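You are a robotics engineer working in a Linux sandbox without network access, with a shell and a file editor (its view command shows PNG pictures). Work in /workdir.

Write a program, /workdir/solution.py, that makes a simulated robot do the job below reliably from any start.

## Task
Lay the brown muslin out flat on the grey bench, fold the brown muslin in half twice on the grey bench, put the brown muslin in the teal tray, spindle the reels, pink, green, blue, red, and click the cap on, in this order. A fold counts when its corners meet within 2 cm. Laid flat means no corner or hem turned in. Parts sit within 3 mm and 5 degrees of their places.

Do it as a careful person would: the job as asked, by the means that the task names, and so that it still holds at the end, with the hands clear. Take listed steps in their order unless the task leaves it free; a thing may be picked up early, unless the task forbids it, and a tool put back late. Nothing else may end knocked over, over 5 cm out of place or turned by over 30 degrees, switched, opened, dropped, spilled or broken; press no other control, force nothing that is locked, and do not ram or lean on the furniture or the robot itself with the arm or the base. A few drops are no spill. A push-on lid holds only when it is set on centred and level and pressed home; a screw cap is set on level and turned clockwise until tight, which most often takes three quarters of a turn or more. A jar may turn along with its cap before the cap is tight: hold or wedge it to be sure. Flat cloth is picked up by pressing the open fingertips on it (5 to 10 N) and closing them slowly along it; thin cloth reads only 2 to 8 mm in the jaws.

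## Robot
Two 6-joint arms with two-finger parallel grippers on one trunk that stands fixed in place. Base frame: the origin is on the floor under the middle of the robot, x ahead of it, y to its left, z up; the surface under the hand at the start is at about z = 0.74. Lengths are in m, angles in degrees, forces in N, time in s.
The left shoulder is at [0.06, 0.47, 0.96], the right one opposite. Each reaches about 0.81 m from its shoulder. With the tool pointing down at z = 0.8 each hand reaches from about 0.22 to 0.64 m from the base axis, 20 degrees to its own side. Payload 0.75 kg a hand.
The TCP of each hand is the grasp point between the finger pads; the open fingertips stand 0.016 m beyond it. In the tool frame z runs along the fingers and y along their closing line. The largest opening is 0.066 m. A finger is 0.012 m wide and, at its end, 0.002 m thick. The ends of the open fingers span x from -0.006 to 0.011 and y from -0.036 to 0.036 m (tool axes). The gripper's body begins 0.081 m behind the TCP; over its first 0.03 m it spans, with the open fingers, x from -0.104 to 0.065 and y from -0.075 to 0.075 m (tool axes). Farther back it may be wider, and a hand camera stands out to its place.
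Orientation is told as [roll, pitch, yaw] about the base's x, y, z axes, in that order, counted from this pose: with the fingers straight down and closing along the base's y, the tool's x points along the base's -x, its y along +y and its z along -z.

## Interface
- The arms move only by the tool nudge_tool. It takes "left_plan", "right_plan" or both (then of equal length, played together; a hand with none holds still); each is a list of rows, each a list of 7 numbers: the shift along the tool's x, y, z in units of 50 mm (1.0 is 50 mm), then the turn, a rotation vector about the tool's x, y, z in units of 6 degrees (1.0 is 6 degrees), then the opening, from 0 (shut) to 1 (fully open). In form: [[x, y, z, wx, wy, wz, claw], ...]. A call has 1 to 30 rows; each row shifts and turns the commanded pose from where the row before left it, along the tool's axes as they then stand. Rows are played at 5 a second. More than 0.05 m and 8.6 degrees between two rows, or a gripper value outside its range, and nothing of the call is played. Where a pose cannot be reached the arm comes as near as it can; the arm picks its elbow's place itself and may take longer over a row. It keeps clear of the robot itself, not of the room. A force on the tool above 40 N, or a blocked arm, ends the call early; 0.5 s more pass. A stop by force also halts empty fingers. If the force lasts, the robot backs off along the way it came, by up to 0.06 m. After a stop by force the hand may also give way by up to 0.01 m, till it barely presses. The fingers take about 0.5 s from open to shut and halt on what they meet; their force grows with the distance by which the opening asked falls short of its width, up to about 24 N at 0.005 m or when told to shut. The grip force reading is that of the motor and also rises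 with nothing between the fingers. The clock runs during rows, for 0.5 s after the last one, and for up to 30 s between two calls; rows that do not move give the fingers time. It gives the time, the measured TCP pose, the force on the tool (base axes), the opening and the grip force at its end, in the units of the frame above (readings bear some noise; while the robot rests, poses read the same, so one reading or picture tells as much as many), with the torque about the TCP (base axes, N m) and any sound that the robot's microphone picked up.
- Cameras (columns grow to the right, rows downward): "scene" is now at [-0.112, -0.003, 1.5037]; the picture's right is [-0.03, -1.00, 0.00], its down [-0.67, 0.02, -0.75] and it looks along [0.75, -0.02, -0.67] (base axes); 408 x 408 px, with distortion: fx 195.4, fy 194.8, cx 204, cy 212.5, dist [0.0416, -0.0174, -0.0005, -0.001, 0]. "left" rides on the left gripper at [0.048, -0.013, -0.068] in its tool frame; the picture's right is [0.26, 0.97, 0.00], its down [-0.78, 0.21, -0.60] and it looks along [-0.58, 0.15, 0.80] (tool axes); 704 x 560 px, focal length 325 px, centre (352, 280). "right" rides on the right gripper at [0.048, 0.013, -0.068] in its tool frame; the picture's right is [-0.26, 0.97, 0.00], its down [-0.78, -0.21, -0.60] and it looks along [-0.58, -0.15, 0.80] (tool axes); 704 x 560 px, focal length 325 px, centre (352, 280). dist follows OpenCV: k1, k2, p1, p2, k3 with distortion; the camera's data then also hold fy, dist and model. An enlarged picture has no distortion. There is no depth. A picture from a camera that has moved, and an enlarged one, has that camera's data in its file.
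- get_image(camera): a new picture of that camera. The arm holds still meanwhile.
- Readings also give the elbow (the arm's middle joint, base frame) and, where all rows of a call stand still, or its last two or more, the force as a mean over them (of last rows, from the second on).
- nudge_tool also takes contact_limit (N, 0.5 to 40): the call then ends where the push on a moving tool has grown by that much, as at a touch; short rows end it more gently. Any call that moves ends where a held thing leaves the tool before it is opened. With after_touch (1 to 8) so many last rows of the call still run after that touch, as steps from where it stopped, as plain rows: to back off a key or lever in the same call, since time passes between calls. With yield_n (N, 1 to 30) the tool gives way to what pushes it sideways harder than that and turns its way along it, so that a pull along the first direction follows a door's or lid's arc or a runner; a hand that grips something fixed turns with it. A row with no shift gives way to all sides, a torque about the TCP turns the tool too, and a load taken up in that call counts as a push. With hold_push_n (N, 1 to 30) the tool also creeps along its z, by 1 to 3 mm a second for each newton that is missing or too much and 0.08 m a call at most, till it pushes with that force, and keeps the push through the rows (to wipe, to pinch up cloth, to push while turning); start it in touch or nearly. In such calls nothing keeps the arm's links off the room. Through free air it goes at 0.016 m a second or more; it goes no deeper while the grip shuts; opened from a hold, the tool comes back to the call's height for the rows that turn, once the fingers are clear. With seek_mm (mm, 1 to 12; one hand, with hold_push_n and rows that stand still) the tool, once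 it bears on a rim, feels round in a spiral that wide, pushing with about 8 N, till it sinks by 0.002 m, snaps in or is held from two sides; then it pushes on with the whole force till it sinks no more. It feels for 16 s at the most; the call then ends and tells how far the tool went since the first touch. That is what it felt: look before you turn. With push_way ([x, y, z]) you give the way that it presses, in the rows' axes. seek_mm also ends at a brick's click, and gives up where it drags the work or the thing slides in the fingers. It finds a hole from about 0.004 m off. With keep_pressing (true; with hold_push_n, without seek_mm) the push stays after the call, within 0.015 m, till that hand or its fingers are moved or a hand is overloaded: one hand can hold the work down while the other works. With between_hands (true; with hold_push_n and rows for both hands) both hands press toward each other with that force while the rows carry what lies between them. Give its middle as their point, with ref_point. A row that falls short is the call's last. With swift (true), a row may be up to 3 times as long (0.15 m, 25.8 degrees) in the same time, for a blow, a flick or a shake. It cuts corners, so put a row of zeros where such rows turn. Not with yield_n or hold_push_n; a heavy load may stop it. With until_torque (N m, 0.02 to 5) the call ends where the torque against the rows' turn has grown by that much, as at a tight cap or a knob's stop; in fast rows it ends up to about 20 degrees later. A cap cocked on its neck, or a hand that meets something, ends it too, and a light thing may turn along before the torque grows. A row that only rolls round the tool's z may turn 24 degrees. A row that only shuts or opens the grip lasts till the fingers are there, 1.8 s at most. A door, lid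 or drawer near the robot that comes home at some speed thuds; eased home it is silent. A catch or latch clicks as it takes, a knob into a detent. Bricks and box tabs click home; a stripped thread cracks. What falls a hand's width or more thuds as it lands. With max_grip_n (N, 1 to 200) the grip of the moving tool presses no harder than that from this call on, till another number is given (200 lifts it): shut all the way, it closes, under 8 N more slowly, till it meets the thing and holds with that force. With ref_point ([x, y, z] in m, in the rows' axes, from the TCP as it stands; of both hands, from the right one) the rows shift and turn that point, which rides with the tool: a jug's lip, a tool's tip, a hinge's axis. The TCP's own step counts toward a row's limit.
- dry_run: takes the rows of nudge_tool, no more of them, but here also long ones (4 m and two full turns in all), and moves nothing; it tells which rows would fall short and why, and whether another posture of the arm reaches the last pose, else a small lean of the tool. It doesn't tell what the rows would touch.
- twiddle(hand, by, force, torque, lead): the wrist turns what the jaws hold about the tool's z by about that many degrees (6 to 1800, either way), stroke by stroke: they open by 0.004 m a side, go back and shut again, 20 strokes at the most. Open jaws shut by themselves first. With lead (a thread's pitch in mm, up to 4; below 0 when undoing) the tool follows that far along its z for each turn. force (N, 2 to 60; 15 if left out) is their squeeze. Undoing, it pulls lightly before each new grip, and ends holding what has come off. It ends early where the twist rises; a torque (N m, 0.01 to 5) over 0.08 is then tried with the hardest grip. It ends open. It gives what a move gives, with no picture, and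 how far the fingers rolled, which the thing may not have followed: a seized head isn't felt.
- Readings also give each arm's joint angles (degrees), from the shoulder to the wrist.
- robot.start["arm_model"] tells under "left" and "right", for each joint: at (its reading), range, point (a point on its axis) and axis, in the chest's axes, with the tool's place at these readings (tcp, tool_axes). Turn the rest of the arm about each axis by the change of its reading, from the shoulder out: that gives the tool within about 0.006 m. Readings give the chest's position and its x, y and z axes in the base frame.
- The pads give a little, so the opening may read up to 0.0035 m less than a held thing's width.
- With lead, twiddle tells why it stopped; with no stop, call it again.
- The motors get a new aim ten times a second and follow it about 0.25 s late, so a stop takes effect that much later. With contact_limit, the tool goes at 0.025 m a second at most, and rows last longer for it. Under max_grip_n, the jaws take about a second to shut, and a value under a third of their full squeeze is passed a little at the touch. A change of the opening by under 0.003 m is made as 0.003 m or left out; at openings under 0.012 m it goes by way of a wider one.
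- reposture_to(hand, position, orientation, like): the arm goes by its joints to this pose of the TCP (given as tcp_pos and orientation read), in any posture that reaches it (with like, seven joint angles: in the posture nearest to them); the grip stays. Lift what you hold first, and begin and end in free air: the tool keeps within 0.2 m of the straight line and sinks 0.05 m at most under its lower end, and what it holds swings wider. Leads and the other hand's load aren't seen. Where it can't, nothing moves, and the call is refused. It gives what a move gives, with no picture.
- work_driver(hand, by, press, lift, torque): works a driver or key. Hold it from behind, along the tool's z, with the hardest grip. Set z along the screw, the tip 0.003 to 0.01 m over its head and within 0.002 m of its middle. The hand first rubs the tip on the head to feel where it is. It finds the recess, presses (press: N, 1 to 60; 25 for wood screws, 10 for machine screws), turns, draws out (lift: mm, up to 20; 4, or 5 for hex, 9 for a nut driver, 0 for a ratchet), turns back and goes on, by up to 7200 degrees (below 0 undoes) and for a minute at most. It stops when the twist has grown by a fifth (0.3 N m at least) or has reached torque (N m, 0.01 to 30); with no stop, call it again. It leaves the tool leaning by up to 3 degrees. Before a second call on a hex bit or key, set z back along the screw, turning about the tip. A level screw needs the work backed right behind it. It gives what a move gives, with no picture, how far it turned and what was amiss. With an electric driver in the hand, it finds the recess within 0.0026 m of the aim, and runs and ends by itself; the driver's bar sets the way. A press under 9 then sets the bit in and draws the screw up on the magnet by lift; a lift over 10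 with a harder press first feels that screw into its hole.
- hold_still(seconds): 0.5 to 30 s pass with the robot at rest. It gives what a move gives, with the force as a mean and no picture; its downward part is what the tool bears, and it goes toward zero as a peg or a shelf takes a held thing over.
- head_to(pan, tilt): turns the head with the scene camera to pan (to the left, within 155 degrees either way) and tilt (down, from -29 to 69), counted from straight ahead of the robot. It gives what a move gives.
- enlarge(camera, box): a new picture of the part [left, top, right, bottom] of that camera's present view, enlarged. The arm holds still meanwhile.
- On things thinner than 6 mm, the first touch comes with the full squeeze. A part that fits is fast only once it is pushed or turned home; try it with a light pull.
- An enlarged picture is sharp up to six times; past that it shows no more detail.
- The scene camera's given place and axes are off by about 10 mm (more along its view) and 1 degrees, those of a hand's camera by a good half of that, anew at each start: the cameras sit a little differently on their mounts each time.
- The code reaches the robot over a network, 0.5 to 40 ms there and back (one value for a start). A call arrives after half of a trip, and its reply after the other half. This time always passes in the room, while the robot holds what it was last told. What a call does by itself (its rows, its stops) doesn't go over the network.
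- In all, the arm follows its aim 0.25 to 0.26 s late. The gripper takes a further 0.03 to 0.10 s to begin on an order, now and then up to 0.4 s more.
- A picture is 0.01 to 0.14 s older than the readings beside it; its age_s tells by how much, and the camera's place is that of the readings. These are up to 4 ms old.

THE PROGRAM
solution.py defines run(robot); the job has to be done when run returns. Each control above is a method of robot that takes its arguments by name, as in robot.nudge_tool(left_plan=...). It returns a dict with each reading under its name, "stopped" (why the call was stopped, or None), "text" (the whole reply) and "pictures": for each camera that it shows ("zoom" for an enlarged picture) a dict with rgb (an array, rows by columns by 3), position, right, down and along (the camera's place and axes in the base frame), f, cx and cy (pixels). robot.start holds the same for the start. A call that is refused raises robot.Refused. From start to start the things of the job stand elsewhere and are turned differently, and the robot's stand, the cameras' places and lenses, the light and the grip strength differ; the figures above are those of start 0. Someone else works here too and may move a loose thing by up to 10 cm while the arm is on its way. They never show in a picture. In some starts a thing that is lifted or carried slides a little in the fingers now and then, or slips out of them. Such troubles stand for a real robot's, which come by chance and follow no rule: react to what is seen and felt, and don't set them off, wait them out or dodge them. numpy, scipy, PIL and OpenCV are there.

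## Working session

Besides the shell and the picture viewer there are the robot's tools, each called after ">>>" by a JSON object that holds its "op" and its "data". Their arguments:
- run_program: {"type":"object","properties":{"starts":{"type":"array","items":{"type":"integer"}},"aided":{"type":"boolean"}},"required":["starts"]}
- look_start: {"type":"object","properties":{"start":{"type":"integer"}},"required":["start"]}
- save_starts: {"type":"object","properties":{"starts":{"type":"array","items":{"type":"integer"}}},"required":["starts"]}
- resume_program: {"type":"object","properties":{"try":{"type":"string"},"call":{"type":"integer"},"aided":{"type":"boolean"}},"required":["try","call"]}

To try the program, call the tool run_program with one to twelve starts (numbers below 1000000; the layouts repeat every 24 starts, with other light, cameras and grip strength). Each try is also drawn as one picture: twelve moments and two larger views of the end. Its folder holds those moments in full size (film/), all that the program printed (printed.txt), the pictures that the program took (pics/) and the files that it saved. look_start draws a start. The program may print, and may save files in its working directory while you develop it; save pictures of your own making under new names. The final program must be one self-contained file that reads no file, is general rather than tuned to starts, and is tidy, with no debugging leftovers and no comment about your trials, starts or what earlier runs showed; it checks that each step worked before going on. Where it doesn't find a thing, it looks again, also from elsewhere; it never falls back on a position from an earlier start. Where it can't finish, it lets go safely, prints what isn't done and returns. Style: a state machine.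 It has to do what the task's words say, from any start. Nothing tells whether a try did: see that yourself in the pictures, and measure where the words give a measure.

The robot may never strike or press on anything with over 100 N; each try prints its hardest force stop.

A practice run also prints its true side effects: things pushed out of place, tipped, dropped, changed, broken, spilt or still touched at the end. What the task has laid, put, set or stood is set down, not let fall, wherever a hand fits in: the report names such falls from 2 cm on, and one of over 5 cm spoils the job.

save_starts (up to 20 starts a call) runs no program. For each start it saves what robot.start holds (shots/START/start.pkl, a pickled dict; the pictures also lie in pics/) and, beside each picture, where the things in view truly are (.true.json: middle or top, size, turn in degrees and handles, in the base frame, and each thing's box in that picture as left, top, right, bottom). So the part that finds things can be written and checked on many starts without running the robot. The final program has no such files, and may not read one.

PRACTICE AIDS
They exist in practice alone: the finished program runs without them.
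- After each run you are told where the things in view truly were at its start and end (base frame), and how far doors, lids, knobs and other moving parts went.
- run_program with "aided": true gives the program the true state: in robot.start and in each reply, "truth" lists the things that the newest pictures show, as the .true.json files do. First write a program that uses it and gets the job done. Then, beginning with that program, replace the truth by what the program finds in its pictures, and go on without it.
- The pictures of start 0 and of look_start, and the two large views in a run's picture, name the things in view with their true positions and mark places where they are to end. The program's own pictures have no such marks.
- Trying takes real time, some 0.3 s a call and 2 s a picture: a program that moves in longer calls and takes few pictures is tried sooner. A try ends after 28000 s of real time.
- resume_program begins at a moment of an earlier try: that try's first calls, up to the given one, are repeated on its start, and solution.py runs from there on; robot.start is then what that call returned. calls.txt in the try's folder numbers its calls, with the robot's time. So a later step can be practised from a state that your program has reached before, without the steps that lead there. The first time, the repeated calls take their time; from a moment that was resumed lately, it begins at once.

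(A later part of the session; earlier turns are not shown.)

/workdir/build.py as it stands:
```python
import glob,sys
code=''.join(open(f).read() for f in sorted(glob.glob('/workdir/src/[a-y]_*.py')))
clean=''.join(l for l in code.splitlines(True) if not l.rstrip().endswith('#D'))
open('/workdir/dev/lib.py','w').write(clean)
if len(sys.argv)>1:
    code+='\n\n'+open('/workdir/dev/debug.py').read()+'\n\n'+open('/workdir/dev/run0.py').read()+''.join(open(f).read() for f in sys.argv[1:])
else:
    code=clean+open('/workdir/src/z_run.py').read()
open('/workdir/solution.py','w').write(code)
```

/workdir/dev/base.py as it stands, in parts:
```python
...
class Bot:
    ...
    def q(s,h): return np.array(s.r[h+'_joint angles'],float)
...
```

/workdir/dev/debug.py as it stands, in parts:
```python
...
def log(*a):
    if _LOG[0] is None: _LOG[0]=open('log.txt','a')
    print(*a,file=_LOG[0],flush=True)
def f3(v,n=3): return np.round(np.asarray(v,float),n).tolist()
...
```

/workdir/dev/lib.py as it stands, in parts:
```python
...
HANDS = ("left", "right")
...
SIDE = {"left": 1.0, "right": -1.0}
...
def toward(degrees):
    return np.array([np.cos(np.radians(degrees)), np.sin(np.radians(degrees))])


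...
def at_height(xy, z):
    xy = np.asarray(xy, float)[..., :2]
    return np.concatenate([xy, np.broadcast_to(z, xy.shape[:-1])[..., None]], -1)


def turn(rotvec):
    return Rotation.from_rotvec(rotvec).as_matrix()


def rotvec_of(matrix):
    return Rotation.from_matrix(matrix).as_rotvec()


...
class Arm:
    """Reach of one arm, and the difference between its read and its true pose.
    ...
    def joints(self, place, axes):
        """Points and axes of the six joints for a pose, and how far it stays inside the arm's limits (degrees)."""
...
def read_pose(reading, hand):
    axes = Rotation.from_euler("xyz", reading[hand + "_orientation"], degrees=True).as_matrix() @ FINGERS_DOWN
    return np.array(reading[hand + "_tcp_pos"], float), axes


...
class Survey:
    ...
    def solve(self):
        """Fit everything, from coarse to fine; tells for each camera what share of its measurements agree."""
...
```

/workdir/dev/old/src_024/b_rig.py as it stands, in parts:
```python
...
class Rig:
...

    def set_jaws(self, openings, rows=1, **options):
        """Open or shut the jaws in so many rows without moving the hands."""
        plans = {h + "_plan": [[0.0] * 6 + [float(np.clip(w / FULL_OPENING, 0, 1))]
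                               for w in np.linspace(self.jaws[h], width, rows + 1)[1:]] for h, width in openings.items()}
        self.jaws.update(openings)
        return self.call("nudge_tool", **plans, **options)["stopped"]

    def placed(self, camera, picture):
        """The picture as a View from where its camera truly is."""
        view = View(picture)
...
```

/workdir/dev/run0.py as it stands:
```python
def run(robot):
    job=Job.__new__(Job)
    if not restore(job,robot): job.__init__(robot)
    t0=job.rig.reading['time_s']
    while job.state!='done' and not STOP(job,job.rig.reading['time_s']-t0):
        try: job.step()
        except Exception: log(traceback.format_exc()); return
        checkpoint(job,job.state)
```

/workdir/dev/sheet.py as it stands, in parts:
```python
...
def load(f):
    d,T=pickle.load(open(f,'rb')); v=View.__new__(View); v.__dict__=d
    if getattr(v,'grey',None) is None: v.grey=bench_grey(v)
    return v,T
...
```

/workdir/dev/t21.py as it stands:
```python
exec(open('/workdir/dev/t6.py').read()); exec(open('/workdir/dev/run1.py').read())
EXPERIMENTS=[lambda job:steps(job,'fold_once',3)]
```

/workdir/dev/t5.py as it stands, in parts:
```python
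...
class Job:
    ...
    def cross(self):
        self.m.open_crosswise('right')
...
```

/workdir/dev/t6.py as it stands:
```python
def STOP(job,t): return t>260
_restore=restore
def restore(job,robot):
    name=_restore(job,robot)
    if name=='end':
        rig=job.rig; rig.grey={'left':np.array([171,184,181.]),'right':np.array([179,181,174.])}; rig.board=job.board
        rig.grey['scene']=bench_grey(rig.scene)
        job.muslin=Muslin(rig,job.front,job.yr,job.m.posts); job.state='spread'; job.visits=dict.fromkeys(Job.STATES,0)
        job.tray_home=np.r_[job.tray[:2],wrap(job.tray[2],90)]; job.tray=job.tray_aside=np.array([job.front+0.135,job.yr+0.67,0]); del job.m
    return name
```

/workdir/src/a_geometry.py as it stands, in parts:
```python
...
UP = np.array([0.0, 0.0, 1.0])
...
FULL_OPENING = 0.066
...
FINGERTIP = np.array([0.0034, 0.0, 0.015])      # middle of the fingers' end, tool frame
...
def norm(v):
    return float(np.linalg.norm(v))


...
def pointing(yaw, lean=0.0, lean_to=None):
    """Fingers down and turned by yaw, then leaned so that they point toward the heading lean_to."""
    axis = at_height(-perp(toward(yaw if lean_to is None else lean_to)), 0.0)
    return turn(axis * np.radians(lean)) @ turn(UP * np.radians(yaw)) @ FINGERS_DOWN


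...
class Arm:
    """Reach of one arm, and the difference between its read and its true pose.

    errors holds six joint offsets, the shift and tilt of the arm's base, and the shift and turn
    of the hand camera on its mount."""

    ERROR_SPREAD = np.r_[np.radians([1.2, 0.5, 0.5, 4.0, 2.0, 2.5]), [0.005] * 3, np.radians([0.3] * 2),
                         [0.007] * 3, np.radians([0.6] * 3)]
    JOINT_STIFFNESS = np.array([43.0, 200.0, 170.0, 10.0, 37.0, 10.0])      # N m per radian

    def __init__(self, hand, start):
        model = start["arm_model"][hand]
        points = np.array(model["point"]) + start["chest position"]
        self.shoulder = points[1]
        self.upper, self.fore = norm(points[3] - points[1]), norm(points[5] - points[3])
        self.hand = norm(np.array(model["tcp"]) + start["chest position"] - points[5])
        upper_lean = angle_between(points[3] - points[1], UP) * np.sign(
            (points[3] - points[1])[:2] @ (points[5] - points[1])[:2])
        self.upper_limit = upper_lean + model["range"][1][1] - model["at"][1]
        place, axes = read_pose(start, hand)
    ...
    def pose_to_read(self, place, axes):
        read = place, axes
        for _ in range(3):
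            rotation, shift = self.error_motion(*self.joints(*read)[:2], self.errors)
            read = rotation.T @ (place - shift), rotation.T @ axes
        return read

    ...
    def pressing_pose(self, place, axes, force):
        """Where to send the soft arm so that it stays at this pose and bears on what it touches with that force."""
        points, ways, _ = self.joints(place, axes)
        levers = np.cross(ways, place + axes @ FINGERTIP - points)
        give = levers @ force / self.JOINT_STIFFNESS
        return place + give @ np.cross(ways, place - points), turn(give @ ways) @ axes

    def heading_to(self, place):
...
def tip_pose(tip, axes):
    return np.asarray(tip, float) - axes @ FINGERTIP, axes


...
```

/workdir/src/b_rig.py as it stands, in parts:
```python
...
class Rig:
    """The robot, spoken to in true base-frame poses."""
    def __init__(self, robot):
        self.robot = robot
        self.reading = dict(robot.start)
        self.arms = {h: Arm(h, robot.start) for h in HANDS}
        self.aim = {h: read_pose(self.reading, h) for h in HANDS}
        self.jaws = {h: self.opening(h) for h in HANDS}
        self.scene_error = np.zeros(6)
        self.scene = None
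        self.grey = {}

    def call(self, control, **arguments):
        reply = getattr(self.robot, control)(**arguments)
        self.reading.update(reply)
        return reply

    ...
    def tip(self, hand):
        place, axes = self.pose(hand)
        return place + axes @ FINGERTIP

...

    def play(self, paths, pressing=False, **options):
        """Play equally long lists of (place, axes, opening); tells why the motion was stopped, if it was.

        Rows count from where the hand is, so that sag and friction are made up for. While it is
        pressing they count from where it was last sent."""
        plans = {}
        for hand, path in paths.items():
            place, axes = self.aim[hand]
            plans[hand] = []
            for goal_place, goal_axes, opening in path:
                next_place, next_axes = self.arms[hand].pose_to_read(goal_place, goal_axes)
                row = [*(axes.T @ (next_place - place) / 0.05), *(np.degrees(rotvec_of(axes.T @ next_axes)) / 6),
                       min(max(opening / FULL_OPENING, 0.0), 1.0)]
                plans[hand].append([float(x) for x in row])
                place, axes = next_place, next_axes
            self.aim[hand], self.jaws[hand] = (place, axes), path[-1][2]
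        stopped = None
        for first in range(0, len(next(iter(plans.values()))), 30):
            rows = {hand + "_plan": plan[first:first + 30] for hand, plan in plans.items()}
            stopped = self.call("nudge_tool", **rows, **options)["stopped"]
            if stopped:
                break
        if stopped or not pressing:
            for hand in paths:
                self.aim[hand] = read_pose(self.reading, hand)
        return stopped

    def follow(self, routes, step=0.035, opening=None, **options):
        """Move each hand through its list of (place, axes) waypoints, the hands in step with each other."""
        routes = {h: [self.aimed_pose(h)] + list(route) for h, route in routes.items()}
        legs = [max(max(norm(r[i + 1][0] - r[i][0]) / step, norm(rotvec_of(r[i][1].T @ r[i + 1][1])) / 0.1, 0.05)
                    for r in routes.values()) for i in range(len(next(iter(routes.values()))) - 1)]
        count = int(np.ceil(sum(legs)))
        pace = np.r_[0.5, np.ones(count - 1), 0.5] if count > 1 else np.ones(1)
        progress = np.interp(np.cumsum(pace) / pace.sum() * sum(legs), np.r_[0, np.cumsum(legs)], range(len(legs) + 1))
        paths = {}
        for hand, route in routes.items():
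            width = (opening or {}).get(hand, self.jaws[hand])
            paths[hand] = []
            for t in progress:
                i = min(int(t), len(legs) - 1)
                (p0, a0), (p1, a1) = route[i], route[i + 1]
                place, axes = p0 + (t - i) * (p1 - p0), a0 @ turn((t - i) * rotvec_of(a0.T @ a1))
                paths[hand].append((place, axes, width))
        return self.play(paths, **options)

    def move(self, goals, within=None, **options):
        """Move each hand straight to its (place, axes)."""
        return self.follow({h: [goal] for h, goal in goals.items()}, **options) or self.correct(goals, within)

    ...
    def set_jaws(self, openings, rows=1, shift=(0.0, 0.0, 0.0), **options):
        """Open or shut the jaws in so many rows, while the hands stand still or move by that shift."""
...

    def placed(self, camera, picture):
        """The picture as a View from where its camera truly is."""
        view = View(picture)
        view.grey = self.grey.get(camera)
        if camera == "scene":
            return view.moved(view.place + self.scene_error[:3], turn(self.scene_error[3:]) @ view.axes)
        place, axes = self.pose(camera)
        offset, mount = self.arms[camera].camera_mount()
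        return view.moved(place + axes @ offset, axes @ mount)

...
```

>>> {"op": "run_program", "data": {"starts": [14,3], "aided": true}}

```text
start 14: the program ran to its end; ended at 214 s after 270 calls; force stops 0; side effects: none; picture: runs/063_start14/film.png
truly, at the start (base frame, m): brown muslin middle [0.536, 0.073, 0.763], its own corners [[0.502, 0.062, 0.741], [0.557, -0.037, 0.756], [0.5, 0.121, 0.789], [0.489, 0.205, 0.746]], 18% lying open; grey bench top [0.68, 0.035, 0.74], turned -90.0 degrees; tray top [0.434, 0.324, 0.745], turned -90.0 degrees; pink lace reel middle [0.422, -0.282, 0.76], turned -176.0 degrees; green lace reel middle [0.311, -0.159, 0.756], turned -144.0 degrees; blue lace reel middle [0.392, -0.385, 0.756], turned -86.0 degrees; red lace reel middle [0.314, -0.298, 0.758], turned -81.0 degrees; wooden end cap middle [0.47, -0.183, 0.757], turned -60.0 degrees; small project board middle [0.47, -0.27, 0.744], turned -90.0 degrees; reel spindle middle [0.56, -0.245, 0.805], turned -90.0 degrees; teal tray middle [0.434, 0.324, 0.755], turned -90.0 degrees
truly, at the end (base frame, m): brown muslin middle [0.536, 0.073, 0.763], its own corners [[0.502, 0.062, 0.741], [0.557, -0.037, 0.756], [0.5, 0.121, 0.789], [0.489, 0.205, 0.746]], 18% lying open; grey bench top [0.68, 0.035, 0.74], turned -90.0 degrees; tray top [0.434, 0.324, 0.745], turned -90.0 degrees; pink lace reel middle [0.422, -0.282, 0.76], turned -176.0 degrees; green lace reel middle [0.311, -0.159, 0.756], turned -144.0 degrees; blue lace reel middle [0.392, -0.385, 0.756], turned -86.0 degrees; red lace reel middle [0.314, -0.298, 0.758], turned -81.0 degrees; wooden end cap middle [0.47, -0.183, 0.757], turned -60.0 degrees; teal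 tray middle [0.434, 0.324, 0.755], turned -90.0 degrees; small project board middle [0.47, -0.27, 0.744], turned -90.0 degrees; reel spindle middle [0.56, -0.245, 0.805], turned -90.0 degrees; yellow t-shirt middle [0.643, 0.549, 0.772], its own corners (two of the hem, then the upper outer ends) [[0.564, 0.545, 0.741], [0.636, 0.553, 0.741], [0.692, 0.451, 0.741], [0.588, 0.626, 0.741]], the middle of its top edge [0.727, 0.527, 0.745], 20% lying open

start 3: the program ran to its end; ended at 218 s after 270 calls; force stops 0; side effects: none; picture: runs/063_start3/film.png
truly, at the start (base frame, m): brown muslin middle [0.53, 0.102, 0.764], its own corners [[0.491, 0.093, 0.741], [0.502, 0.006, 0.745], [0.496, 0.15, 0.789], [0.52, 0.244, 0.746]], 19% lying open; tray top [0.429, 0.311, 0.745], turned -101.0 degrees; pink lace reel middle [0.403, -0.218, 0.76], turned -4.0 degrees; green lace reel middle [0.301, -0.189, 0.76], turned -166.0 degrees; blue lace reel middle [0.389, -0.111, 0.757], turned -77.0 degrees; red lace reel middle [0.415, -0.324, 0.757], turned 7.0 degrees; wooden end cap middle [0.52, -0.285, 0.757], turned -90.0 degrees; small project board middle [0.42, -0.22, 0.744], turned -90.0 degrees; reel spindle middle [0.51, -0.195, 0.805], turned -90.0 degrees; teal tray middle [0.429, 0.311, 0.755], turned -101.0 degrees
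truly, at the end (base frame, m): brown muslin middle [0.53, 0.102, 0.764], its own corners [[0.491, 0.093, 0.741], [0.502, 0.006, 0.745], [0.496, 0.15, 0.789], [0.52, 0.244, 0.746]], 19% lying open; grey bench top [0.63, 0.085, 0.74], turned -90.0 degrees; tray top [0.429, 0.311, 0.745], turned -101.0 degrees; pink lace reel middle [0.403, -0.218, 0.76], turned -4.0 degrees; green lace reel middle [0.301, -0.189, 0.76], turned -166.0 degrees; blue lace reel middle [0.389, -0.111, 0.757], turned -77.0 degrees; red lace reel middle [0.415, -0.324, 0.757], turned 7.0 degrees; wooden end cap middle [0.52, -0.285, 0.757], turned -90.0 degrees; small project board middle [0.42, -0.22, 0.744], turned -90.0 degrees; teal tray middle [0.429, 0.311, 0.755], turned -101.0 degrees; reel spindle middle [0.51, -0.195, 0.805], turned -90.0 degrees; yellow t-shirt middle [0.593, 0.599, 0.772], its own corners (two of the hem, then the upper outer ends) [[0.514, 0.595, 0.741], [0.586, 0.603, 0.741], [0.642, 0.501, 0.741], [0.538, 0.676, 0.741]], the middle of its top edge [0.677, 0.577, 0.745], 20% lying open
```

```bash
cd /workdir && export OMP_NUM_THREADS=1 && cat dev/kin.py; cat > /tmp/fr.py <<'E'
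import sys,pickle; sys.path.insert(0,'/workdir/dev')
from lib import *
def series(run,h):
    rec,start,arms=pickle.load(open(run+'/rec.pkl','rb')); arm=Arm.__new__(Arm); arm.__dict__=arms[h]
    def pose(r): return read_pose({h+'_tcp_pos':r[h][0],h+'_orientation':r[h][1]},h)
    c=pose(rec[0][2]); out=[]
    for tag,k,r,t in rec[1:]:
        for row in (k.get(h+'_plan') or []):
            c=(c[0]+c[1]@np.array(row[:3])*0.05,c[1]@turn(np.radians(np.array(row[3:6])*6)))
        m=pose(r); pts,ways,_=arm.joints(*m)
        J=np.c_[np.cross(ways,m[0]-pts),ways].T
        d=np.r_[c[0]-m[0],rotvec_of(c[1]@m[1].T)]
        out.append((np.degrees(np.linalg.solve(J,d)),np.array(r[h][2])[[0,1,3,4,5,6]],d,r[h][3],m,c,J))
    return out
if __name__=='__main__':
  W=1500; im=np.full((12*75,W,3),255,np.uint8)
  for run,col in (('runs/063_start14',(0,0,255)),('runs/063_start3',(255,0,0))):
    for a,h in enumerate(HANDS):
        o=series(run,h); e=np.array([x[0] for x in o]); q=np.array([x[1] for x in o])
        print(run,h,'mid',np.round((e.max(0)+e.min(0))/2,2),'half',np.round(np.ptp(e,axis=0)/2,2),q[0])
        for j in range(6):
            y0=(a*6+j)*75+37; cv2.line(im,(0,y0),(W,y0),(200,200,200))
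            cv2.polylines(im,[np.int32(np.c_[np.arange(len(e))*W/len(e),y0-(e[:,j]-np.median(e[:,j]))*22])],False,col)
            if col[2]: cv2.polylines(im,[np.int32(np.c_[np.arange(len(e))*W/len(e),y0-(q[:,j]-np.median(q[:,j]))*5])],False,(0,160,0))
  cv2.imwrite('view/a.png',im)
E
python /tmp/fr.py
```

```text
import numpy as np
from base import *
# ideal arm: joints yaw, shoulder, elbow, forearm roll, wrist pitch, roll
class Arm:
    def __init__(s,m):
        idx=[0,1,3,4,5,6]
        s.q0=np.array(m['at'])[idx]; s.pt=np.array(m['point'])[idx]+[0,0,0.96]
        s.ax=np.array([unit(a) for a in np.array(m['axis'])[idx]]); s.rng=np.array(m['range'])[idx]
        s.tcp=np.array(m['tcp'])+[0,0,0.96]
        u,_,vt=np.linalg.svd(np.array(m['tool_axes']).T); s.Rt=u@vt
    def chain(s,q):
        R=np.eye(3); t=np.zeros(3); P=[];A=[]
        for k in range(6):
            P.append(R@s.pt[k]+t); A.append(R@s.ax[k])
            Q=rv(s.ax[k]*np.radians(q[k]-s.q0[k])); t=t+R@(s.pt[k]-Q@s.pt[k]); R=R@Q
        return np.array(P),np.array(A),R@s.tcp+t,R@s.Rt
runs/063_start14 left mid [-0.16  0.22 -0.3   0.57  0.23 -0.27] half [0.46 0.93 0.83 0.57 0.7  0.75] [ 37.1   9.2 111.1   0.7  60.   -7.9]
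runs/063_start14 right mid [-0.02 -0.51  0.16  0.15 -0.19  0.02] half [0.42 1.04 0.96 0.52 0.72 0.61] [27.6 17.7 93.1 -0.1 69.8  8.2]
runs/063_start3 left mid [-0.15  0.24 -0.33  0.58  0.31 -0.68] half [0.46 0.97 0.92 0.56 0.65 0.94] [ 37.2   9.1 110.8   0.4  60.5  -8.1]
runs/063_start3 right mid [ 0.07 -0.52  0.13 -0.09 -0.26  0.07] half [0.38 1.12 1.17 0.52 0.77 0.67] [27.8 17.7 93.5  0.2 69.1  7.8]
```

View /workdir/view/a.png

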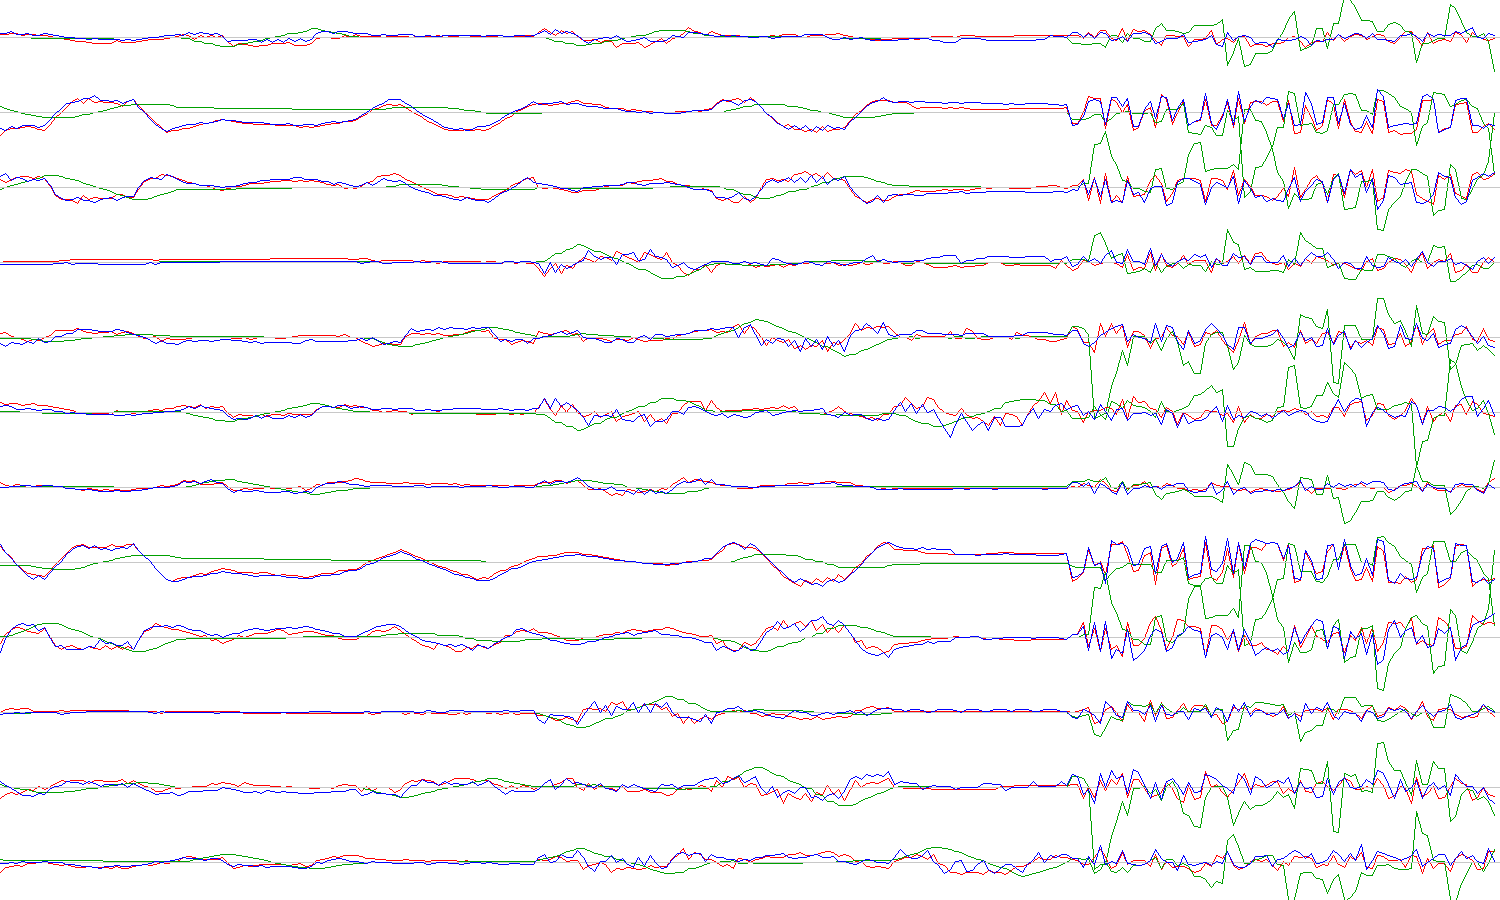

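```bash
cd /workdir && export OMP_NUM_THREADS=1 && cat > /tmp/fr2.py <<'E'
import sys; sys.path.insert(0,'/tmp')
from fr import *
for run in ('runs/063_start14','runs/063_start3'):
  for h in HANDS:
    o=series(run,h); e=np.array([x[0] for x in o]); q=np.array([x[1] for x in o])
    tau=np.array([x[6][:3].T@np.array(x[3]) for x in o])
    for j in range(3):
        A=np.c_[tau[:,j],np.ones(len(e))]; c=np.linalg.lstsq(A,e[:,j],rcond=None)[0]
        print(run[-7:],h,j,'K',round(-57.3/c[0]),'off',round(c[1],2),'res',round(np.std(A@c-e[:,j]),3),'std',round(e[:,j].std(),3),'tau range',np.round(np.percentile(tau[:,j],[3,97]),2))
    # play model
    qc=q+e
    for j in range(6):
        best=[]
        for d in np.arange(0.0,1.0,0.025):
            s=0;p=[]
            for k in range(len(q)):
                if k: s=np.clip(s+qc[k,j]-qc[k-1,j],-d,d)
                p.append(s)
            r=e[:,j]-p; best.append((np.std(np.diff(r[195:])),d))
        print('   play',j,np.round(min(best),3),'none',round(best[0][0],3))
E
python /tmp/fr2.py
```

```text
start14 left 0 K 544 off -0.16 res 0.176 std 0.177 tau range [-0.3   0.34]
start14 left 1 K 353 off 0.23 res 0.507 std 0.51 tau range [-0.5   0.82]
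start14 left 2 K 153 off -0.36 res 0.208 std 0.4 tau range [-1.46  1.46]
   play 0 [0.268 0.   ] none 0.268
   play 1 [0.152 0.625] none 0.779
   play 2 [0.195 0.525] none 0.694
   play 3 [0.341 0.   ] none 0.341
   play 4 [0.267 0.275] none 0.482
   play 5 [0.391 0.   ] none 0.391
start14 right 0 K 515 off -0.02 res 0.145 std 0.147 tau range [-0.4   0.52]
start14 right 1 K 852 off -0.43 res 0.563 std 0.564 tau range [-0.54  0.99]
start14 right 2 K 163 off 0.09 res 0.208 std 0.39 tau range [-1.51  1.48]
   play 0 [0.111 0.1  ] none 0.16
   play 1 [0.172 0.75 ] none 0.867
   play 2 [0.262 0.475] none 0.663
   play 3 [0.191 0.225] none 0.357
   play 4 [0.307 0.25 ] none 0.455
   play 5 [0.22  0.225] none 0.347
_start3 left 0 K 458 off -0.15 res 0.144 std 0.146 tau range [-0.38  0.33]
_start3 left 1 K 378 off 0.17 res 0.505 std 0.509 tau range [-0.64  0.77]
_start3 left 2 K 153 off -0.32 res 0.197 std 0.382 tau range [-1.42  1.42]
   play 0 [0.195 0.   ] none 0.195
   play 1 [0.158 0.625] none 0.763
   play 2 [0.197 0.45 ] none 0.599
   play 3 [0.31 0.  ] none 0.31
   play 4 [0.184 0.325] none 0.449
   play 5 [0.404 0.   ] none 0.404
_start3 right 0 K 680 off 0.03 res 0.151 std 0.152 tau range [-0.4   0.39]
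_start3 right 1 K -266 off -0.6 res 0.578 std 0.584 tau range [-0.57  0.92]
_start3 right 2 K 158 off 0.16 res 0.225 std 0.442 tau range [-1.66  1.64]
   play 0 [0.126 0.175] none 0.235
   play 1 [0.166 0.75 ] none 0.874
   play 2 [0.259 0.55 ] none 0.743
   play 3 [0.204 0.225] none 0.36
   play 4 [0.278 0.3  ] none 0.515
   play 5 [0.293 0.175] none 0.371
```

```bash
cd /workdir && python - <<'E'
import re
p='src/a_geometry.py'; s=open(p).read()
s=s.replace('''      # N m per radian

''','''      # N m per radian
    DEAD_BAND = np.radians([0.14, 0.68, 0.48, 0.2, 0.26, 0.18])             # how far friction lets a joint trail its command

''')
s=s.replace('''        levers = np.cross(ways, place + axes @ FINGERTIP - points)
        give = levers @ force / self.JOINT_STIFFNESS
        return place + give @ np.cross(ways, place - points), turn(give @ ways) @ axes
''','''        return self.turned((place, axes), np.cross(ways, place + axes @ FINGERTIP - points) @ force / self.JOINT_STIFFNESS)

    def turned(self, pose, turns):
        """The pose after small turns of the joints."""
        points, ways, _ = self.joints(*pose)
        return pose[0] + turns @ np.cross(ways, pose[0] - points), turn(turns @ ways) @ pose[1]

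    def turns_between(self, pose, other):
        """The turns of the joints that lead from one pose to another nearby."""
        points, ways, _ = self.joints(*pose)
        return np.linalg.lstsq(np.c_[np.cross(ways, pose[0] - points), ways].T,
                               np.r_[other[0] - pose[0], rotvec_of(other[1] @ pose[1].T)], rcond=1e-3)[0]
''')
open(p,'w').write(s)
p='src/b_rig.py'; s=open(p).read()
a=s.index('    def play('); b=s.index('    def follow(')
s=s[:a]+'''    def rows_along(self, hand, path):
        """Rows for a path, with every joint's command leading by its dead band in the way that it turns."""
        arm, rows = self.arms[hand], []
        sent = arm.turned(self.aim[hand], self.lead[hand])
        for place, axes, opening in path:
            last, aim = self.aim[hand], arm.pose_to_read(place, axes)
            room = 1 - max(norm(aim[0] - last[0]) / 0.05, norm(rotvec_of(last[1].T @ aim[1])) / 0.15)
            swing = np.clip(8 * arm.turns_between(last, aim), -3 * room * arm.DEAD_BAND, 3 * room * arm.DEAD_BAND)
            self.aim[hand], self.jaws[hand] = aim, opening
            self.lead[hand] = np.clip(self.lead[hand] + swing, -arm.DEAD_BAND, arm.DEAD_BAND)
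            (place, axes), sent = sent, arm.turned(aim, self.lead[hand])
            rows.append([float(x) for x in (*(axes.T @ (sent[0] - place) / 0.05), *(np.degrees(rotvec_of(axes.T @ sent[1])) / 6),
                                            np.clip(opening / FULL_OPENING, 0, 1))])
        return rows

    def anchor(self, hand):
        """Count the next rows from where the hand has got to, so that what it fell short by is made up for."""
        arm, here = self.arms[hand], read_pose(self.reading, hand)
        self.lead[hand] = np.clip(self.lead[hand] + arm.turns_between(here, self.aim[hand]), -arm.DEAD_BAND, arm.DEAD_BAND)
        self.aim[hand] = here

    def play(self, paths, pressing=False, **options):
        """Play equally long lists of (place, axes, opening); tells why the motion was stopped, if it was."""
        plans = {hand + "_plan": self.rows_along(hand, path) for hand, path in paths.items()}
        stopped = None
        for first in range(0, len(next(iter(plans.values()))), 30):
            stopped = self.call("nudge_tool", **{key: plan[first:first + 30] for key, plan in plans.items()}, **options)["stopped"]
            if stopped:
                break
        if stopped or not pressing:
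            for hand in paths:
                self.anchor(hand)
        return stopped

'''+s[b:]
s=s.replace('''        self.jaws = {h: self.opening(h) for h in HANDS}
''','''        self.lead = {h: np.zeros(6) for h in HANDS}
        self.jaws = {h: self.opening(h) for h in HANDS}
''')
open(p,'w').write(s)
E
grep -n "shift" src/[b-y]_*.py | grep set_jaws; cat > dev/t22.py <<'E'
def run(robot):
    rig=Rig(robot); rng=np.random.default_rng(1); band=Arm.DEAD_BAND.copy(); out=[]
    home={'left':(np.array([0.35,0.25,0.9]),-45),'right':(np.array([0.47,-0.27,0.9]),20)}
    rig.move({h:(p,pointing(y)) for h,(p,y) in home.items()})
    for share in (1.0,1e-6):
      Arm.DEAD_BAND=band*share
      for k in range(14):
        d=rng.normal(size=3)*[0.05,0.05,0.02]; dy=rng.normal()*20; step=[0.045,0.02][k%2]
        goal={h:tip_pose(p+d,pointing(y+dy)) for h,(p,y) in home.items()}
        errs=[]
        def note(): errs.append([np.r_[rig.tip(h)-goal[h][0]-goal[h][1]@FINGERTIP,np.degrees(norm(rotvec_of(goal[h][1].T@rig.pose(h)[1])))/1000] for h in HANDS])
        rig.move(goal,step=step); note()
        for _ in range(3): rig.move(goal); note()
        goal={h:(p-0.015*UP,a) for h,(p,a) in goal.items()}
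        rig.move(goal,step=0.008); note()
        out.append(errs)
    e=np.array(out).reshape(2,14,5,2,4)*1000
    for s in range(2):
        for i in range(5): log(s,i,'rms',f3(np.sqrt((e[s,:,i]**2).mean((0,1))),2),'max',f3(np.linalg.norm(e[s,:,i,:,:3],axis=-1).max(),1), 'fast',f3(np.sqrt((e[s,::2,i,:,:3]**2).sum(-1).mean()),1))
E
python build.py dev/t22.py
```

```text
src/b_rig.py:106:    def set_jaws(self, openings, rows=1, shift=(0.0, 0.0, 0.0), **options):
```

>>> {"op": "run_program", "data": {"starts": [14], "aided": true}}

```text
start 14: the program ran to its end; ended at 152 s after 141 calls; force stops 0; side effects: none; picture: runs/064_start14/film.png
truly, at the start (base frame, m): brown muslin middle [0.536, 0.073, 0.763], its own corners [[0.502, 0.062, 0.741], [0.557, -0.037, 0.756], [0.5, 0.121, 0.789], [0.489, 0.205, 0.746]], 18% lying open; grey bench top [0.68, 0.035, 0.74], turned -90.0 degrees; tray top [0.434, 0.324, 0.745], turned -90.0 degrees; pink lace reel middle [0.422, -0.282, 0.76], turned -176.0 degrees; green lace reel middle [0.311, -0.159, 0.756], turned -144.0 degrees; blue lace reel middle [0.392, -0.385, 0.756], turned -86.0 degrees; red lace reel middle [0.314, -0.298, 0.758], turned -81.0 degrees; wooden end cap middle [0.47, -0.183, 0.757], turned -60.0 degrees; small project board middle [0.47, -0.27, 0.744], turned -90.0 degrees; reel spindle middle [0.56, -0.245, 0.805], turned -90.0 degrees; teal tray middle [0.434, 0.324, 0.755], turned -90.0 degrees
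truly, at the end (base frame, m): brown muslin middle [0.536, 0.073, 0.763], its own corners [[0.502, 0.062, 0.741], [0.557, -0.037, 0.756], [0.5, 0.121, 0.789], [0.489, 0.205, 0.746]], 18% lying open; grey bench top [0.68, 0.035, 0.74], turned -90.0 degrees; tray top [0.434, 0.324, 0.745], turned -90.0 degrees; pink lace reel middle [0.422, -0.282, 0.76], turned -176.0 degrees; green lace reel middle [0.311, -0.159, 0.756], turned -144.0 degrees; blue lace reel middle [0.392, -0.385, 0.756], turned -86.0 degrees; red lace reel middle [0.314, -0.298, 0.758], turned -81.0 degrees; wooden end cap middle [0.47, -0.183, 0.757], turned -60.0 degrees; reel spindle middle [0.56, -0.245, 0.805], turned -90.0 degrees; teal tray middle [0.434, 0.324, 0.755], turned -90.0 degrees; small project board middle [0.47, -0.27, 0.744], turned -90.0 degrees; yellow t-shirt middle [0.643, 0.549, 0.772], its own corners (two of the hem, then the upper outer ends) [[0.564, 0.545, 0.741], [0.636, 0.553, 0.741], [0.692, 0.451, 0.741], [0.588, 0.626, 0.741]], the middle of its top edge [0.727, 0.527, 0.745], 20% lying open
```

```bash
cd /workdir && cat runs/064*/log.txt; cat runs/064*/printed.txt
```

```text
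0 0 rms [1.12, 1.48, 2.72, 0.54] max 9.2 fast 3.9
0 1 rms [0.9, 0.7, 1.36, 0.37] max 3.3 fast 1.9
0 2 rms [0.75, 0.78, 1.59, 0.31] max 3.8 fast 1.8
0 3 rms [0.86, 0.69, 1.26, 0.35] max 3.4 fast 1.8
0 4 rms [0.95, 0.66, 1.88, 0.41] max 5.8 fast 2.3
1 0 rms [2.39, 2.19, 7.39, 0.98] max 16.1 fast 6.6
1 1 rms [1.45, 0.77, 1.93, 0.44] max 5.5 fast 2.5
1 2 rms [1.13, 0.78, 1.35, 0.34] max 4.3 fast 1.8
1 3 rms [1.03, 0.84, 1.68, 0.31] max 6.0 fast 1.7
1 4 rms [3.43, 2.31, 7.97, 1.14] max 14.3 fast 8.3
```

```bash
cd /workdir && cat > dev/t22.py <<'E'
def run(robot):
    rig=Rig(robot); rng=np.random.default_rng(1)
    for r,lean in ((0.28,0),(0.38,0),(0.48,0),(0.56,0),(0.66,30)):
        home={h:at_height(rig.arms[h].shoulder[:2]+r*toward(-SIDE[h]*12),0.88) for h in HANDS}
        ax={h:pointing(-SIDE[h]*12,lean) for h in HANDS}
        rig.move({h:tip_pose(home[h],ax[h]) for h in HANDS})
        res={h:[] for h in HANDS}
        for turns in (np.radians([1.5,1.5,0,1.5,0,1.5]),np.radians([0,0,1.5,0,1.5,0])):
          for k in range(7):
            s=(-1)**k; goal={h:rig.arms[h].turned(tip_pose(home[h],ax[h]),s*turns) for h in HANDS}
            rig.move(goal,step=0.012)
            for h in HANDS:
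                if k: res[h].append(np.where(turns>0,s*rig.arms[h].turns_between(rig.pose(h),goal[h])/2+Arm.DEAD_BAND,np.nan))
        for h in HANDS: log(r,h,f3(np.degrees(np.nanmean(res[h],0)),2),f3(np.degrees(np.nanstd(res[h],0)),2))
E
python build.py dev/t22.py
```

```text
(no output)
```

>>> {"op": "run_program", "data": {"starts": [5,20], "aided": true}}

```text
start 5: the program ran to its end; ended at 109 s after 75 calls; force stops 0; side effects: none; picture: runs/065_start5/film.png
truly, at the start (base frame, m): brown muslin middle [0.541, 0.033, 0.766], its own corners [[0.498, 0.031, 0.741], [0.522, -0.075, 0.743], [0.528, 0.096, 0.784], [0.606, 0.15, 0.741]], 18% lying open; tray top [0.406, 0.294, 0.745], turned -93.0 degrees; pink lace reel middle [0.419, -0.328, 0.757], turned -125.0 degrees; green lace reel middle [0.293, -0.109, 0.756], turned -21.0 degrees; blue lace reel middle [0.497, -0.281, 0.76], turned -89.0 degrees; red lace reel middle [0.326, -0.219, 0.76], turned 47.0 degrees; wooden end cap middle [0.431, -0.112, 0.751], turned -144.0 degrees; teal tray middle [0.406, 0.294, 0.755], turned -93.0 degrees; small project board middle [0.42, -0.22, 0.744], turned -90.0 degrees; reel spindle middle [0.51, -0.195, 0.805], turned -90.0 degrees
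truly, at the end (base frame, m): brown muslin middle [0.541, 0.033, 0.766], its own corners [[0.498, 0.031, 0.741], [0.522, -0.075, 0.743], [0.528, 0.096, 0.784], [0.606, 0.15, 0.741]], 18% lying open; tray top [0.406, 0.294, 0.745], turned -93.0 degrees; pink lace reel middle [0.419, -0.328, 0.757], turned -125.0 degrees; green lace reel middle [0.293, -0.109, 0.756], turned -21.0 degrees; blue lace reel middle [0.497, -0.281, 0.76], turned -89.0 degrees; red lace reel middle [0.326, -0.219, 0.76], turned 47.0 degrees; wooden end cap middle [0.431, -0.112, 0.751], turned -144.0 degrees; reel spindle middle [0.51, -0.195, 0.805], turned -90.0 degrees; yellow t-shirt middle [0.593, 0.599, 0.772], its own corners (two of the hem, then the upper outer ends) [[0.514, 0.595, 0.741], [0.586, 0.603, 0.741], [0.642, 0.501, 0.741], [0.538, 0.676, 0.741]], the middle of its top edge [0.677, 0.577, 0.745], 20% lying open; teal tray middle [0.406, 0.294, 0.755], turned -93.0 degrees; small project board middle [0.42, -0.22, 0.744], turned -90.0 degrees

start 20: the program ran to its end; ended at 109 s after 75 calls; force stops 0; side effects: none; picture: runs/065_start20/film.png
truly, at the start (base frame, m): brown muslin middle [0.53, 0.101, 0.764], its own corners [[0.493, 0.093, 0.741], [0.552, -0.003, 0.757], [0.513, 0.171, 0.765], [0.495, 0.212, 0.775]], 17% lying open; tray top [0.447, 0.331, 0.745], turned -82.0 degrees; pink lace reel middle [0.407, -0.306, 0.76], turned -104.0 degrees; green lace reel middle [0.397, -0.206, 0.76], turned -52.0 degrees; blue lace reel middle [0.404, -0.112, 0.757], turned -173.0 degrees; red lace reel middle [0.307, -0.249, 0.76], turned 153.0 degrees; wooden end cap middle [0.603, -0.273, 0.749], turned 30.0 degrees; small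 project board middle [0.42, -0.22, 0.744], turned -90.0 degrees; reel spindle middle [0.51, -0.195, 0.805], turned -90.0 degrees; teal tray middle [0.447, 0.331, 0.755], turned -82.0 degrees
truly, at the end (base frame, m): brown muslin middle [0.53, 0.101, 0.764], its own corners [[0.493, 0.093, 0.741], [0.552, -0.003, 0.757], [0.513, 0.171, 0.765], [0.495, 0.212, 0.775]], 17% lying open; tray top [0.447, 0.331, 0.745], turned -82.0 degrees; pink lace reel middle [0.407, -0.306, 0.76], turned -104.0 degrees; green lace reel middle [0.397, -0.206, 0.76], turned -52.0 degrees; blue lace reel middle [0.404, -0.112, 0.757], turned -173.0 degrees; red lace reel middle [0.307, -0.249, 0.76], turned 153.0 degrees; reel spindle middle [0.51, -0.195, 0.805], turned -90.0 degrees; teal tray middle [0.447, 0.331, 0.755], turned -82.0 degrees; yellow t-shirt middle [0.593, 0.599, 0.772], its own corners (two of the hem, then the upper outer ends) [[0.514, 0.595, 0.741], [0.586, 0.603, 0.741], [0.642, 0.501, 0.741], [0.538, 0.676, 0.741]], the middle of its top edge [0.677, 0.577, 0.745], 20% lying open; small project board middle [0.42, -0.22, 0.744], turned -90.0 degrees
```

```bash
cd /workdir && cat runs/065*/log.txt; cat runs/065*/printed.txt
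```

```text
0.28 left [0.2, 0.62, 0.4, 0.21, 0.38, 0.16] [0.07, 0.07, 0.03, 0.08, 0.07, 0.16]
0.28 right [0.09, 0.61, 0.47, 0.3, 0.19, 0.05] [0.09, 0.07, 0.03, 0.06, 0.06, 0.12]
0.38 left [0.12, 0.72, 0.53, 0.31, 0.24, 0.13] [0.03, 0.1, 0.12, 0.05, 0.07, 0.07]
0.38 right [0.19, 0.7, 0.44, 0.23, 0.27, 0.19] [0.08, 0.05, 0.09, 0.11, 0.11, 0.1]
0.48 left [0.13, 0.85, 0.44, 0.27, 0.25, 0.23] [0.06, 0.04, 0.06, 0.08, 0.11, 0.1]
0.48 right [0.12, 0.82, 0.42, 0.25, 0.3, 0.11] [0.05, 0.03, 0.11, 0.07, 0.06, 0.08]
0.56 left [0.12, 1.0, 0.3, 0.32, 0.29, 0.16] [0.05, 0.12, 0.15, 0.06, 0.13, 0.09]
0.56 right [0.14, 0.92, 0.44, 0.2, 0.23, 0.16] [0.04, 0.11, 0.19, 0.08, 0.18, 0.08]
0.66 left [0.13, 0.98, 0.38, 0.26, 0.38, 0.1] [0.04, 0.07, 0.2, 0.1, 0.13, 0.09]
0.66 right [0.12, 0.92, 0.39, 0.32, 0.26, 0.11] [0.03, 0.08, 0.12, 0.06, 0.13, 0.12]
0.28 left [0.18, 0.62, 0.48, 0.21, 0.24, 0.22] [0.11, 0.07, 0.05, 0.09, 0.08, 0.15]
0.28 right [0.22, 0.57, 0.37, 0.23, 0.32, 0.14] [0.08, 0.06, 0.09, 0.09, 0.08, 0.16]
0.38 left [0.16, 0.71, 0.47, 0.25, 0.32, 0.24] [0.08, 0.07, 0.1, 0.09, 0.05, 0.09]
0.38 right [0.11, 0.67, 0.41, 0.34, 0.27, 0.13] [0.05, 0.07, 0.04, 0.12, 0.05, 0.12]
0.48 left [0.1, 0.75, 0.46, 0.33, 0.32, 0.14] [0.07, 0.1, 0.19, 0.04, 0.07, 0.12]
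0.48 right [0.12, 0.88, 0.32, 0.25, 0.31, 0.06] [0.07, 0.13, 0.14, 0.06, 0.05, 0.05]
0.56 left [0.09, 0.76, 0.42, 0.27, 0.3, 0.14] [0.06, 0.16, 0.2, 0.06, 0.15, 0.06]
0.56 right [0.12, 0.94, 0.46, 0.26, 0.14, 0.12] [0.04, 0.22, 0.1, 0.06, 0.11, 0.09]
0.66 left [0.07, 1.08, 0.58, 0.37, 0.2, 0.08] [0.05, 0.04, 0.08, 0.07, 0.13, 0.11]
0.66 right [0.13, 0.9, 0.33, 0.42, 0.38, 0.07] [0.06, 0.2, 0.17, 0.14, 0.18, 0.12]
```

```bash
cd /workdir && python - <<'E'
p='src/a_geometry.py'; s=open(p).read()
s=s.replace('''    DEAD_BAND = np.radians([0.14, 0.68, 0.48, 0.2, 0.26, 0.18])             # how far friction lets a joint trail its command
''','')
s=s.replace('''    def turned(self, pose, turns):''','''    def dead_band(self, place):
        """How far friction lets each joint trail its command; at the shoulder it grows with the load."""
        return np.radians([0.12, 0.25 + 1.1 * norm((place - self.shoulder)[:2]), 0.41, 0.23, 0.25, 0.13])

    def turned(self, pose, turns):''')
open(p,'w').write(s)
p='src/b_rig.py'; s=open(p).read()
s=s.replace('''            swing = np.clip(8 * arm.turns_between(last, aim), -3 * room * arm.DEAD_BAND, 3 * room * arm.DEAD_BAND)
''','''            band = arm.dead_band(place)
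            swing = np.clip(8 * arm.turns_between(last, aim), -2.5 * room * band, 2.5 * room * band)
''').replace("np.clip(self.lead[hand] + swing, -arm.DEAD_BAND, arm.DEAD_BAND)","np.clip(self.lead[hand] + swing, -band, band)")
s=s.replace('''        self.lead[hand] = np.clip(self.lead[hand] + arm.turns_between(here, self.aim[hand]), -arm.DEAD_BAND, arm.DEAD_BAND)
''','''        band = arm.dead_band(here[0])
        self.lead[hand] = np.clip(self.lead[hand] + arm.turns_between(here, self.aim[hand]), -band, band)
''')
a=s.index('    def set_jaws('); b=s.index('    def placed(')
s=s[:a]+'''    def set_jaws(self, openings, rows=1, **options):
        """Open or shut the jaws in so many rows, while the hands stand still."""
        plans = {hand + "_plan": [[0.0] * 6 + [float(np.clip(w / FULL_OPENING, 0, 1))]
                                  for w in np.linspace(self.jaws[hand], width, rows + 1)[1:]]
                 for hand, width in openings.items()}
        self.jaws.update(openings)
        return self.call("nudge_tool", **plans, **options)["stopped"]

'''+s[b:]
open(p,'w').write(s)
p='dev/t6.py'; s=open(p).read()
s=s.replace("    if name=='end':","    if name and not hasattr(job.rig,'lead'): job.rig.lead={h:np.zeros(6) for h in HANDS}\n    if name=='end':")
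open(p,'w').write(s)
E
rm -f dev/exp/*; python build.py dev/t21.py
```

```text
(no output)
```

>>> {"op": "resume_program", "data": {"try": "014_start14", "call": 136, "aided": true}}

```text
start 14: the program ran to its end; ended at 414 s after 142 calls; force stops 0; side effects: ck tray was pushed out of place; picture: runs/066_start14/film.png
truly, at the start (base frame, m): brown muslin middle [0.536, 0.073, 0.763], its own corners [[0.502, 0.062, 0.741], [0.557, -0.037, 0.756], [0.5, 0.121, 0.789], [0.489, 0.205, 0.746]], 18% lying open; grey bench top [0.68, 0.035, 0.74], turned -90.0 degrees; tray top [0.434, 0.324, 0.745], turned -90.0 degrees; pink lace reel middle [0.422, -0.282, 0.76], turned -176.0 degrees; green lace reel middle [0.311, -0.159, 0.756], turned -144.0 degrees; blue lace reel middle [0.392, -0.385, 0.756], turned -86.0 degrees; red lace reel middle [0.314, -0.298, 0.758], turned -81.0 degrees; wooden end cap middle [0.47, -0.183, 0.757], turned -60.0 degrees; small project board middle [0.47, -0.27, 0.744], turned -90.0 degrees; reel spindle middle [0.56, -0.245, 0.805], turned -90.0 degrees; teal tray middle [0.434, 0.324, 0.755], turned -90.0 degrees
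truly, at the end (base frame, m): brown muslin middle [0.366, 0.595, 0.761], its own corners [[0.492, 0.495, 0.753], [0.395, 0.533, 0.757], [0.431, 0.505, 0.751], [0.402, 0.601, 0.76]], 20% lying open; grey bench top [0.68, 0.035, 0.74], turned -90.0 degrees; tray top [0.418, 0.573, 0.745], turned -89.0 degrees; pink lace reel middle [0.422, -0.282, 0.76], turned -176.0 degrees; green lace reel middle [0.311, -0.159, 0.756], turned -144.0 degrees; blue lace reel middle [0.392, -0.385, 0.756], turned -86.0 degrees; red lace reel middle [0.314, -0.298, 0.758], turned -81.0 degrees; wooden end cap middle [0.47, -0.183, 0.757], turned -60.0 degrees; teal tray middle [0.418, 0.573, 0.755], turned -89.0 degrees; small project board middle [0.47, -0.27, 0.744], turned -90.0 degrees; reel spindle middle [0.56, -0.245, 0.805], turned -90.0 degrees; yellow t-shirt middle [0.643, 0.549, 0.772], its own corners (two of the hem, then the upper outer ends) [[0.564, 0.545, 0.741], [0.636, 0.553, 0.741], [0.692, 0.451, 0.741], [0.588, 0.626, 0.741]], the middle of its top edge [0.727, 0.527, 0.745], 20% lying open
```

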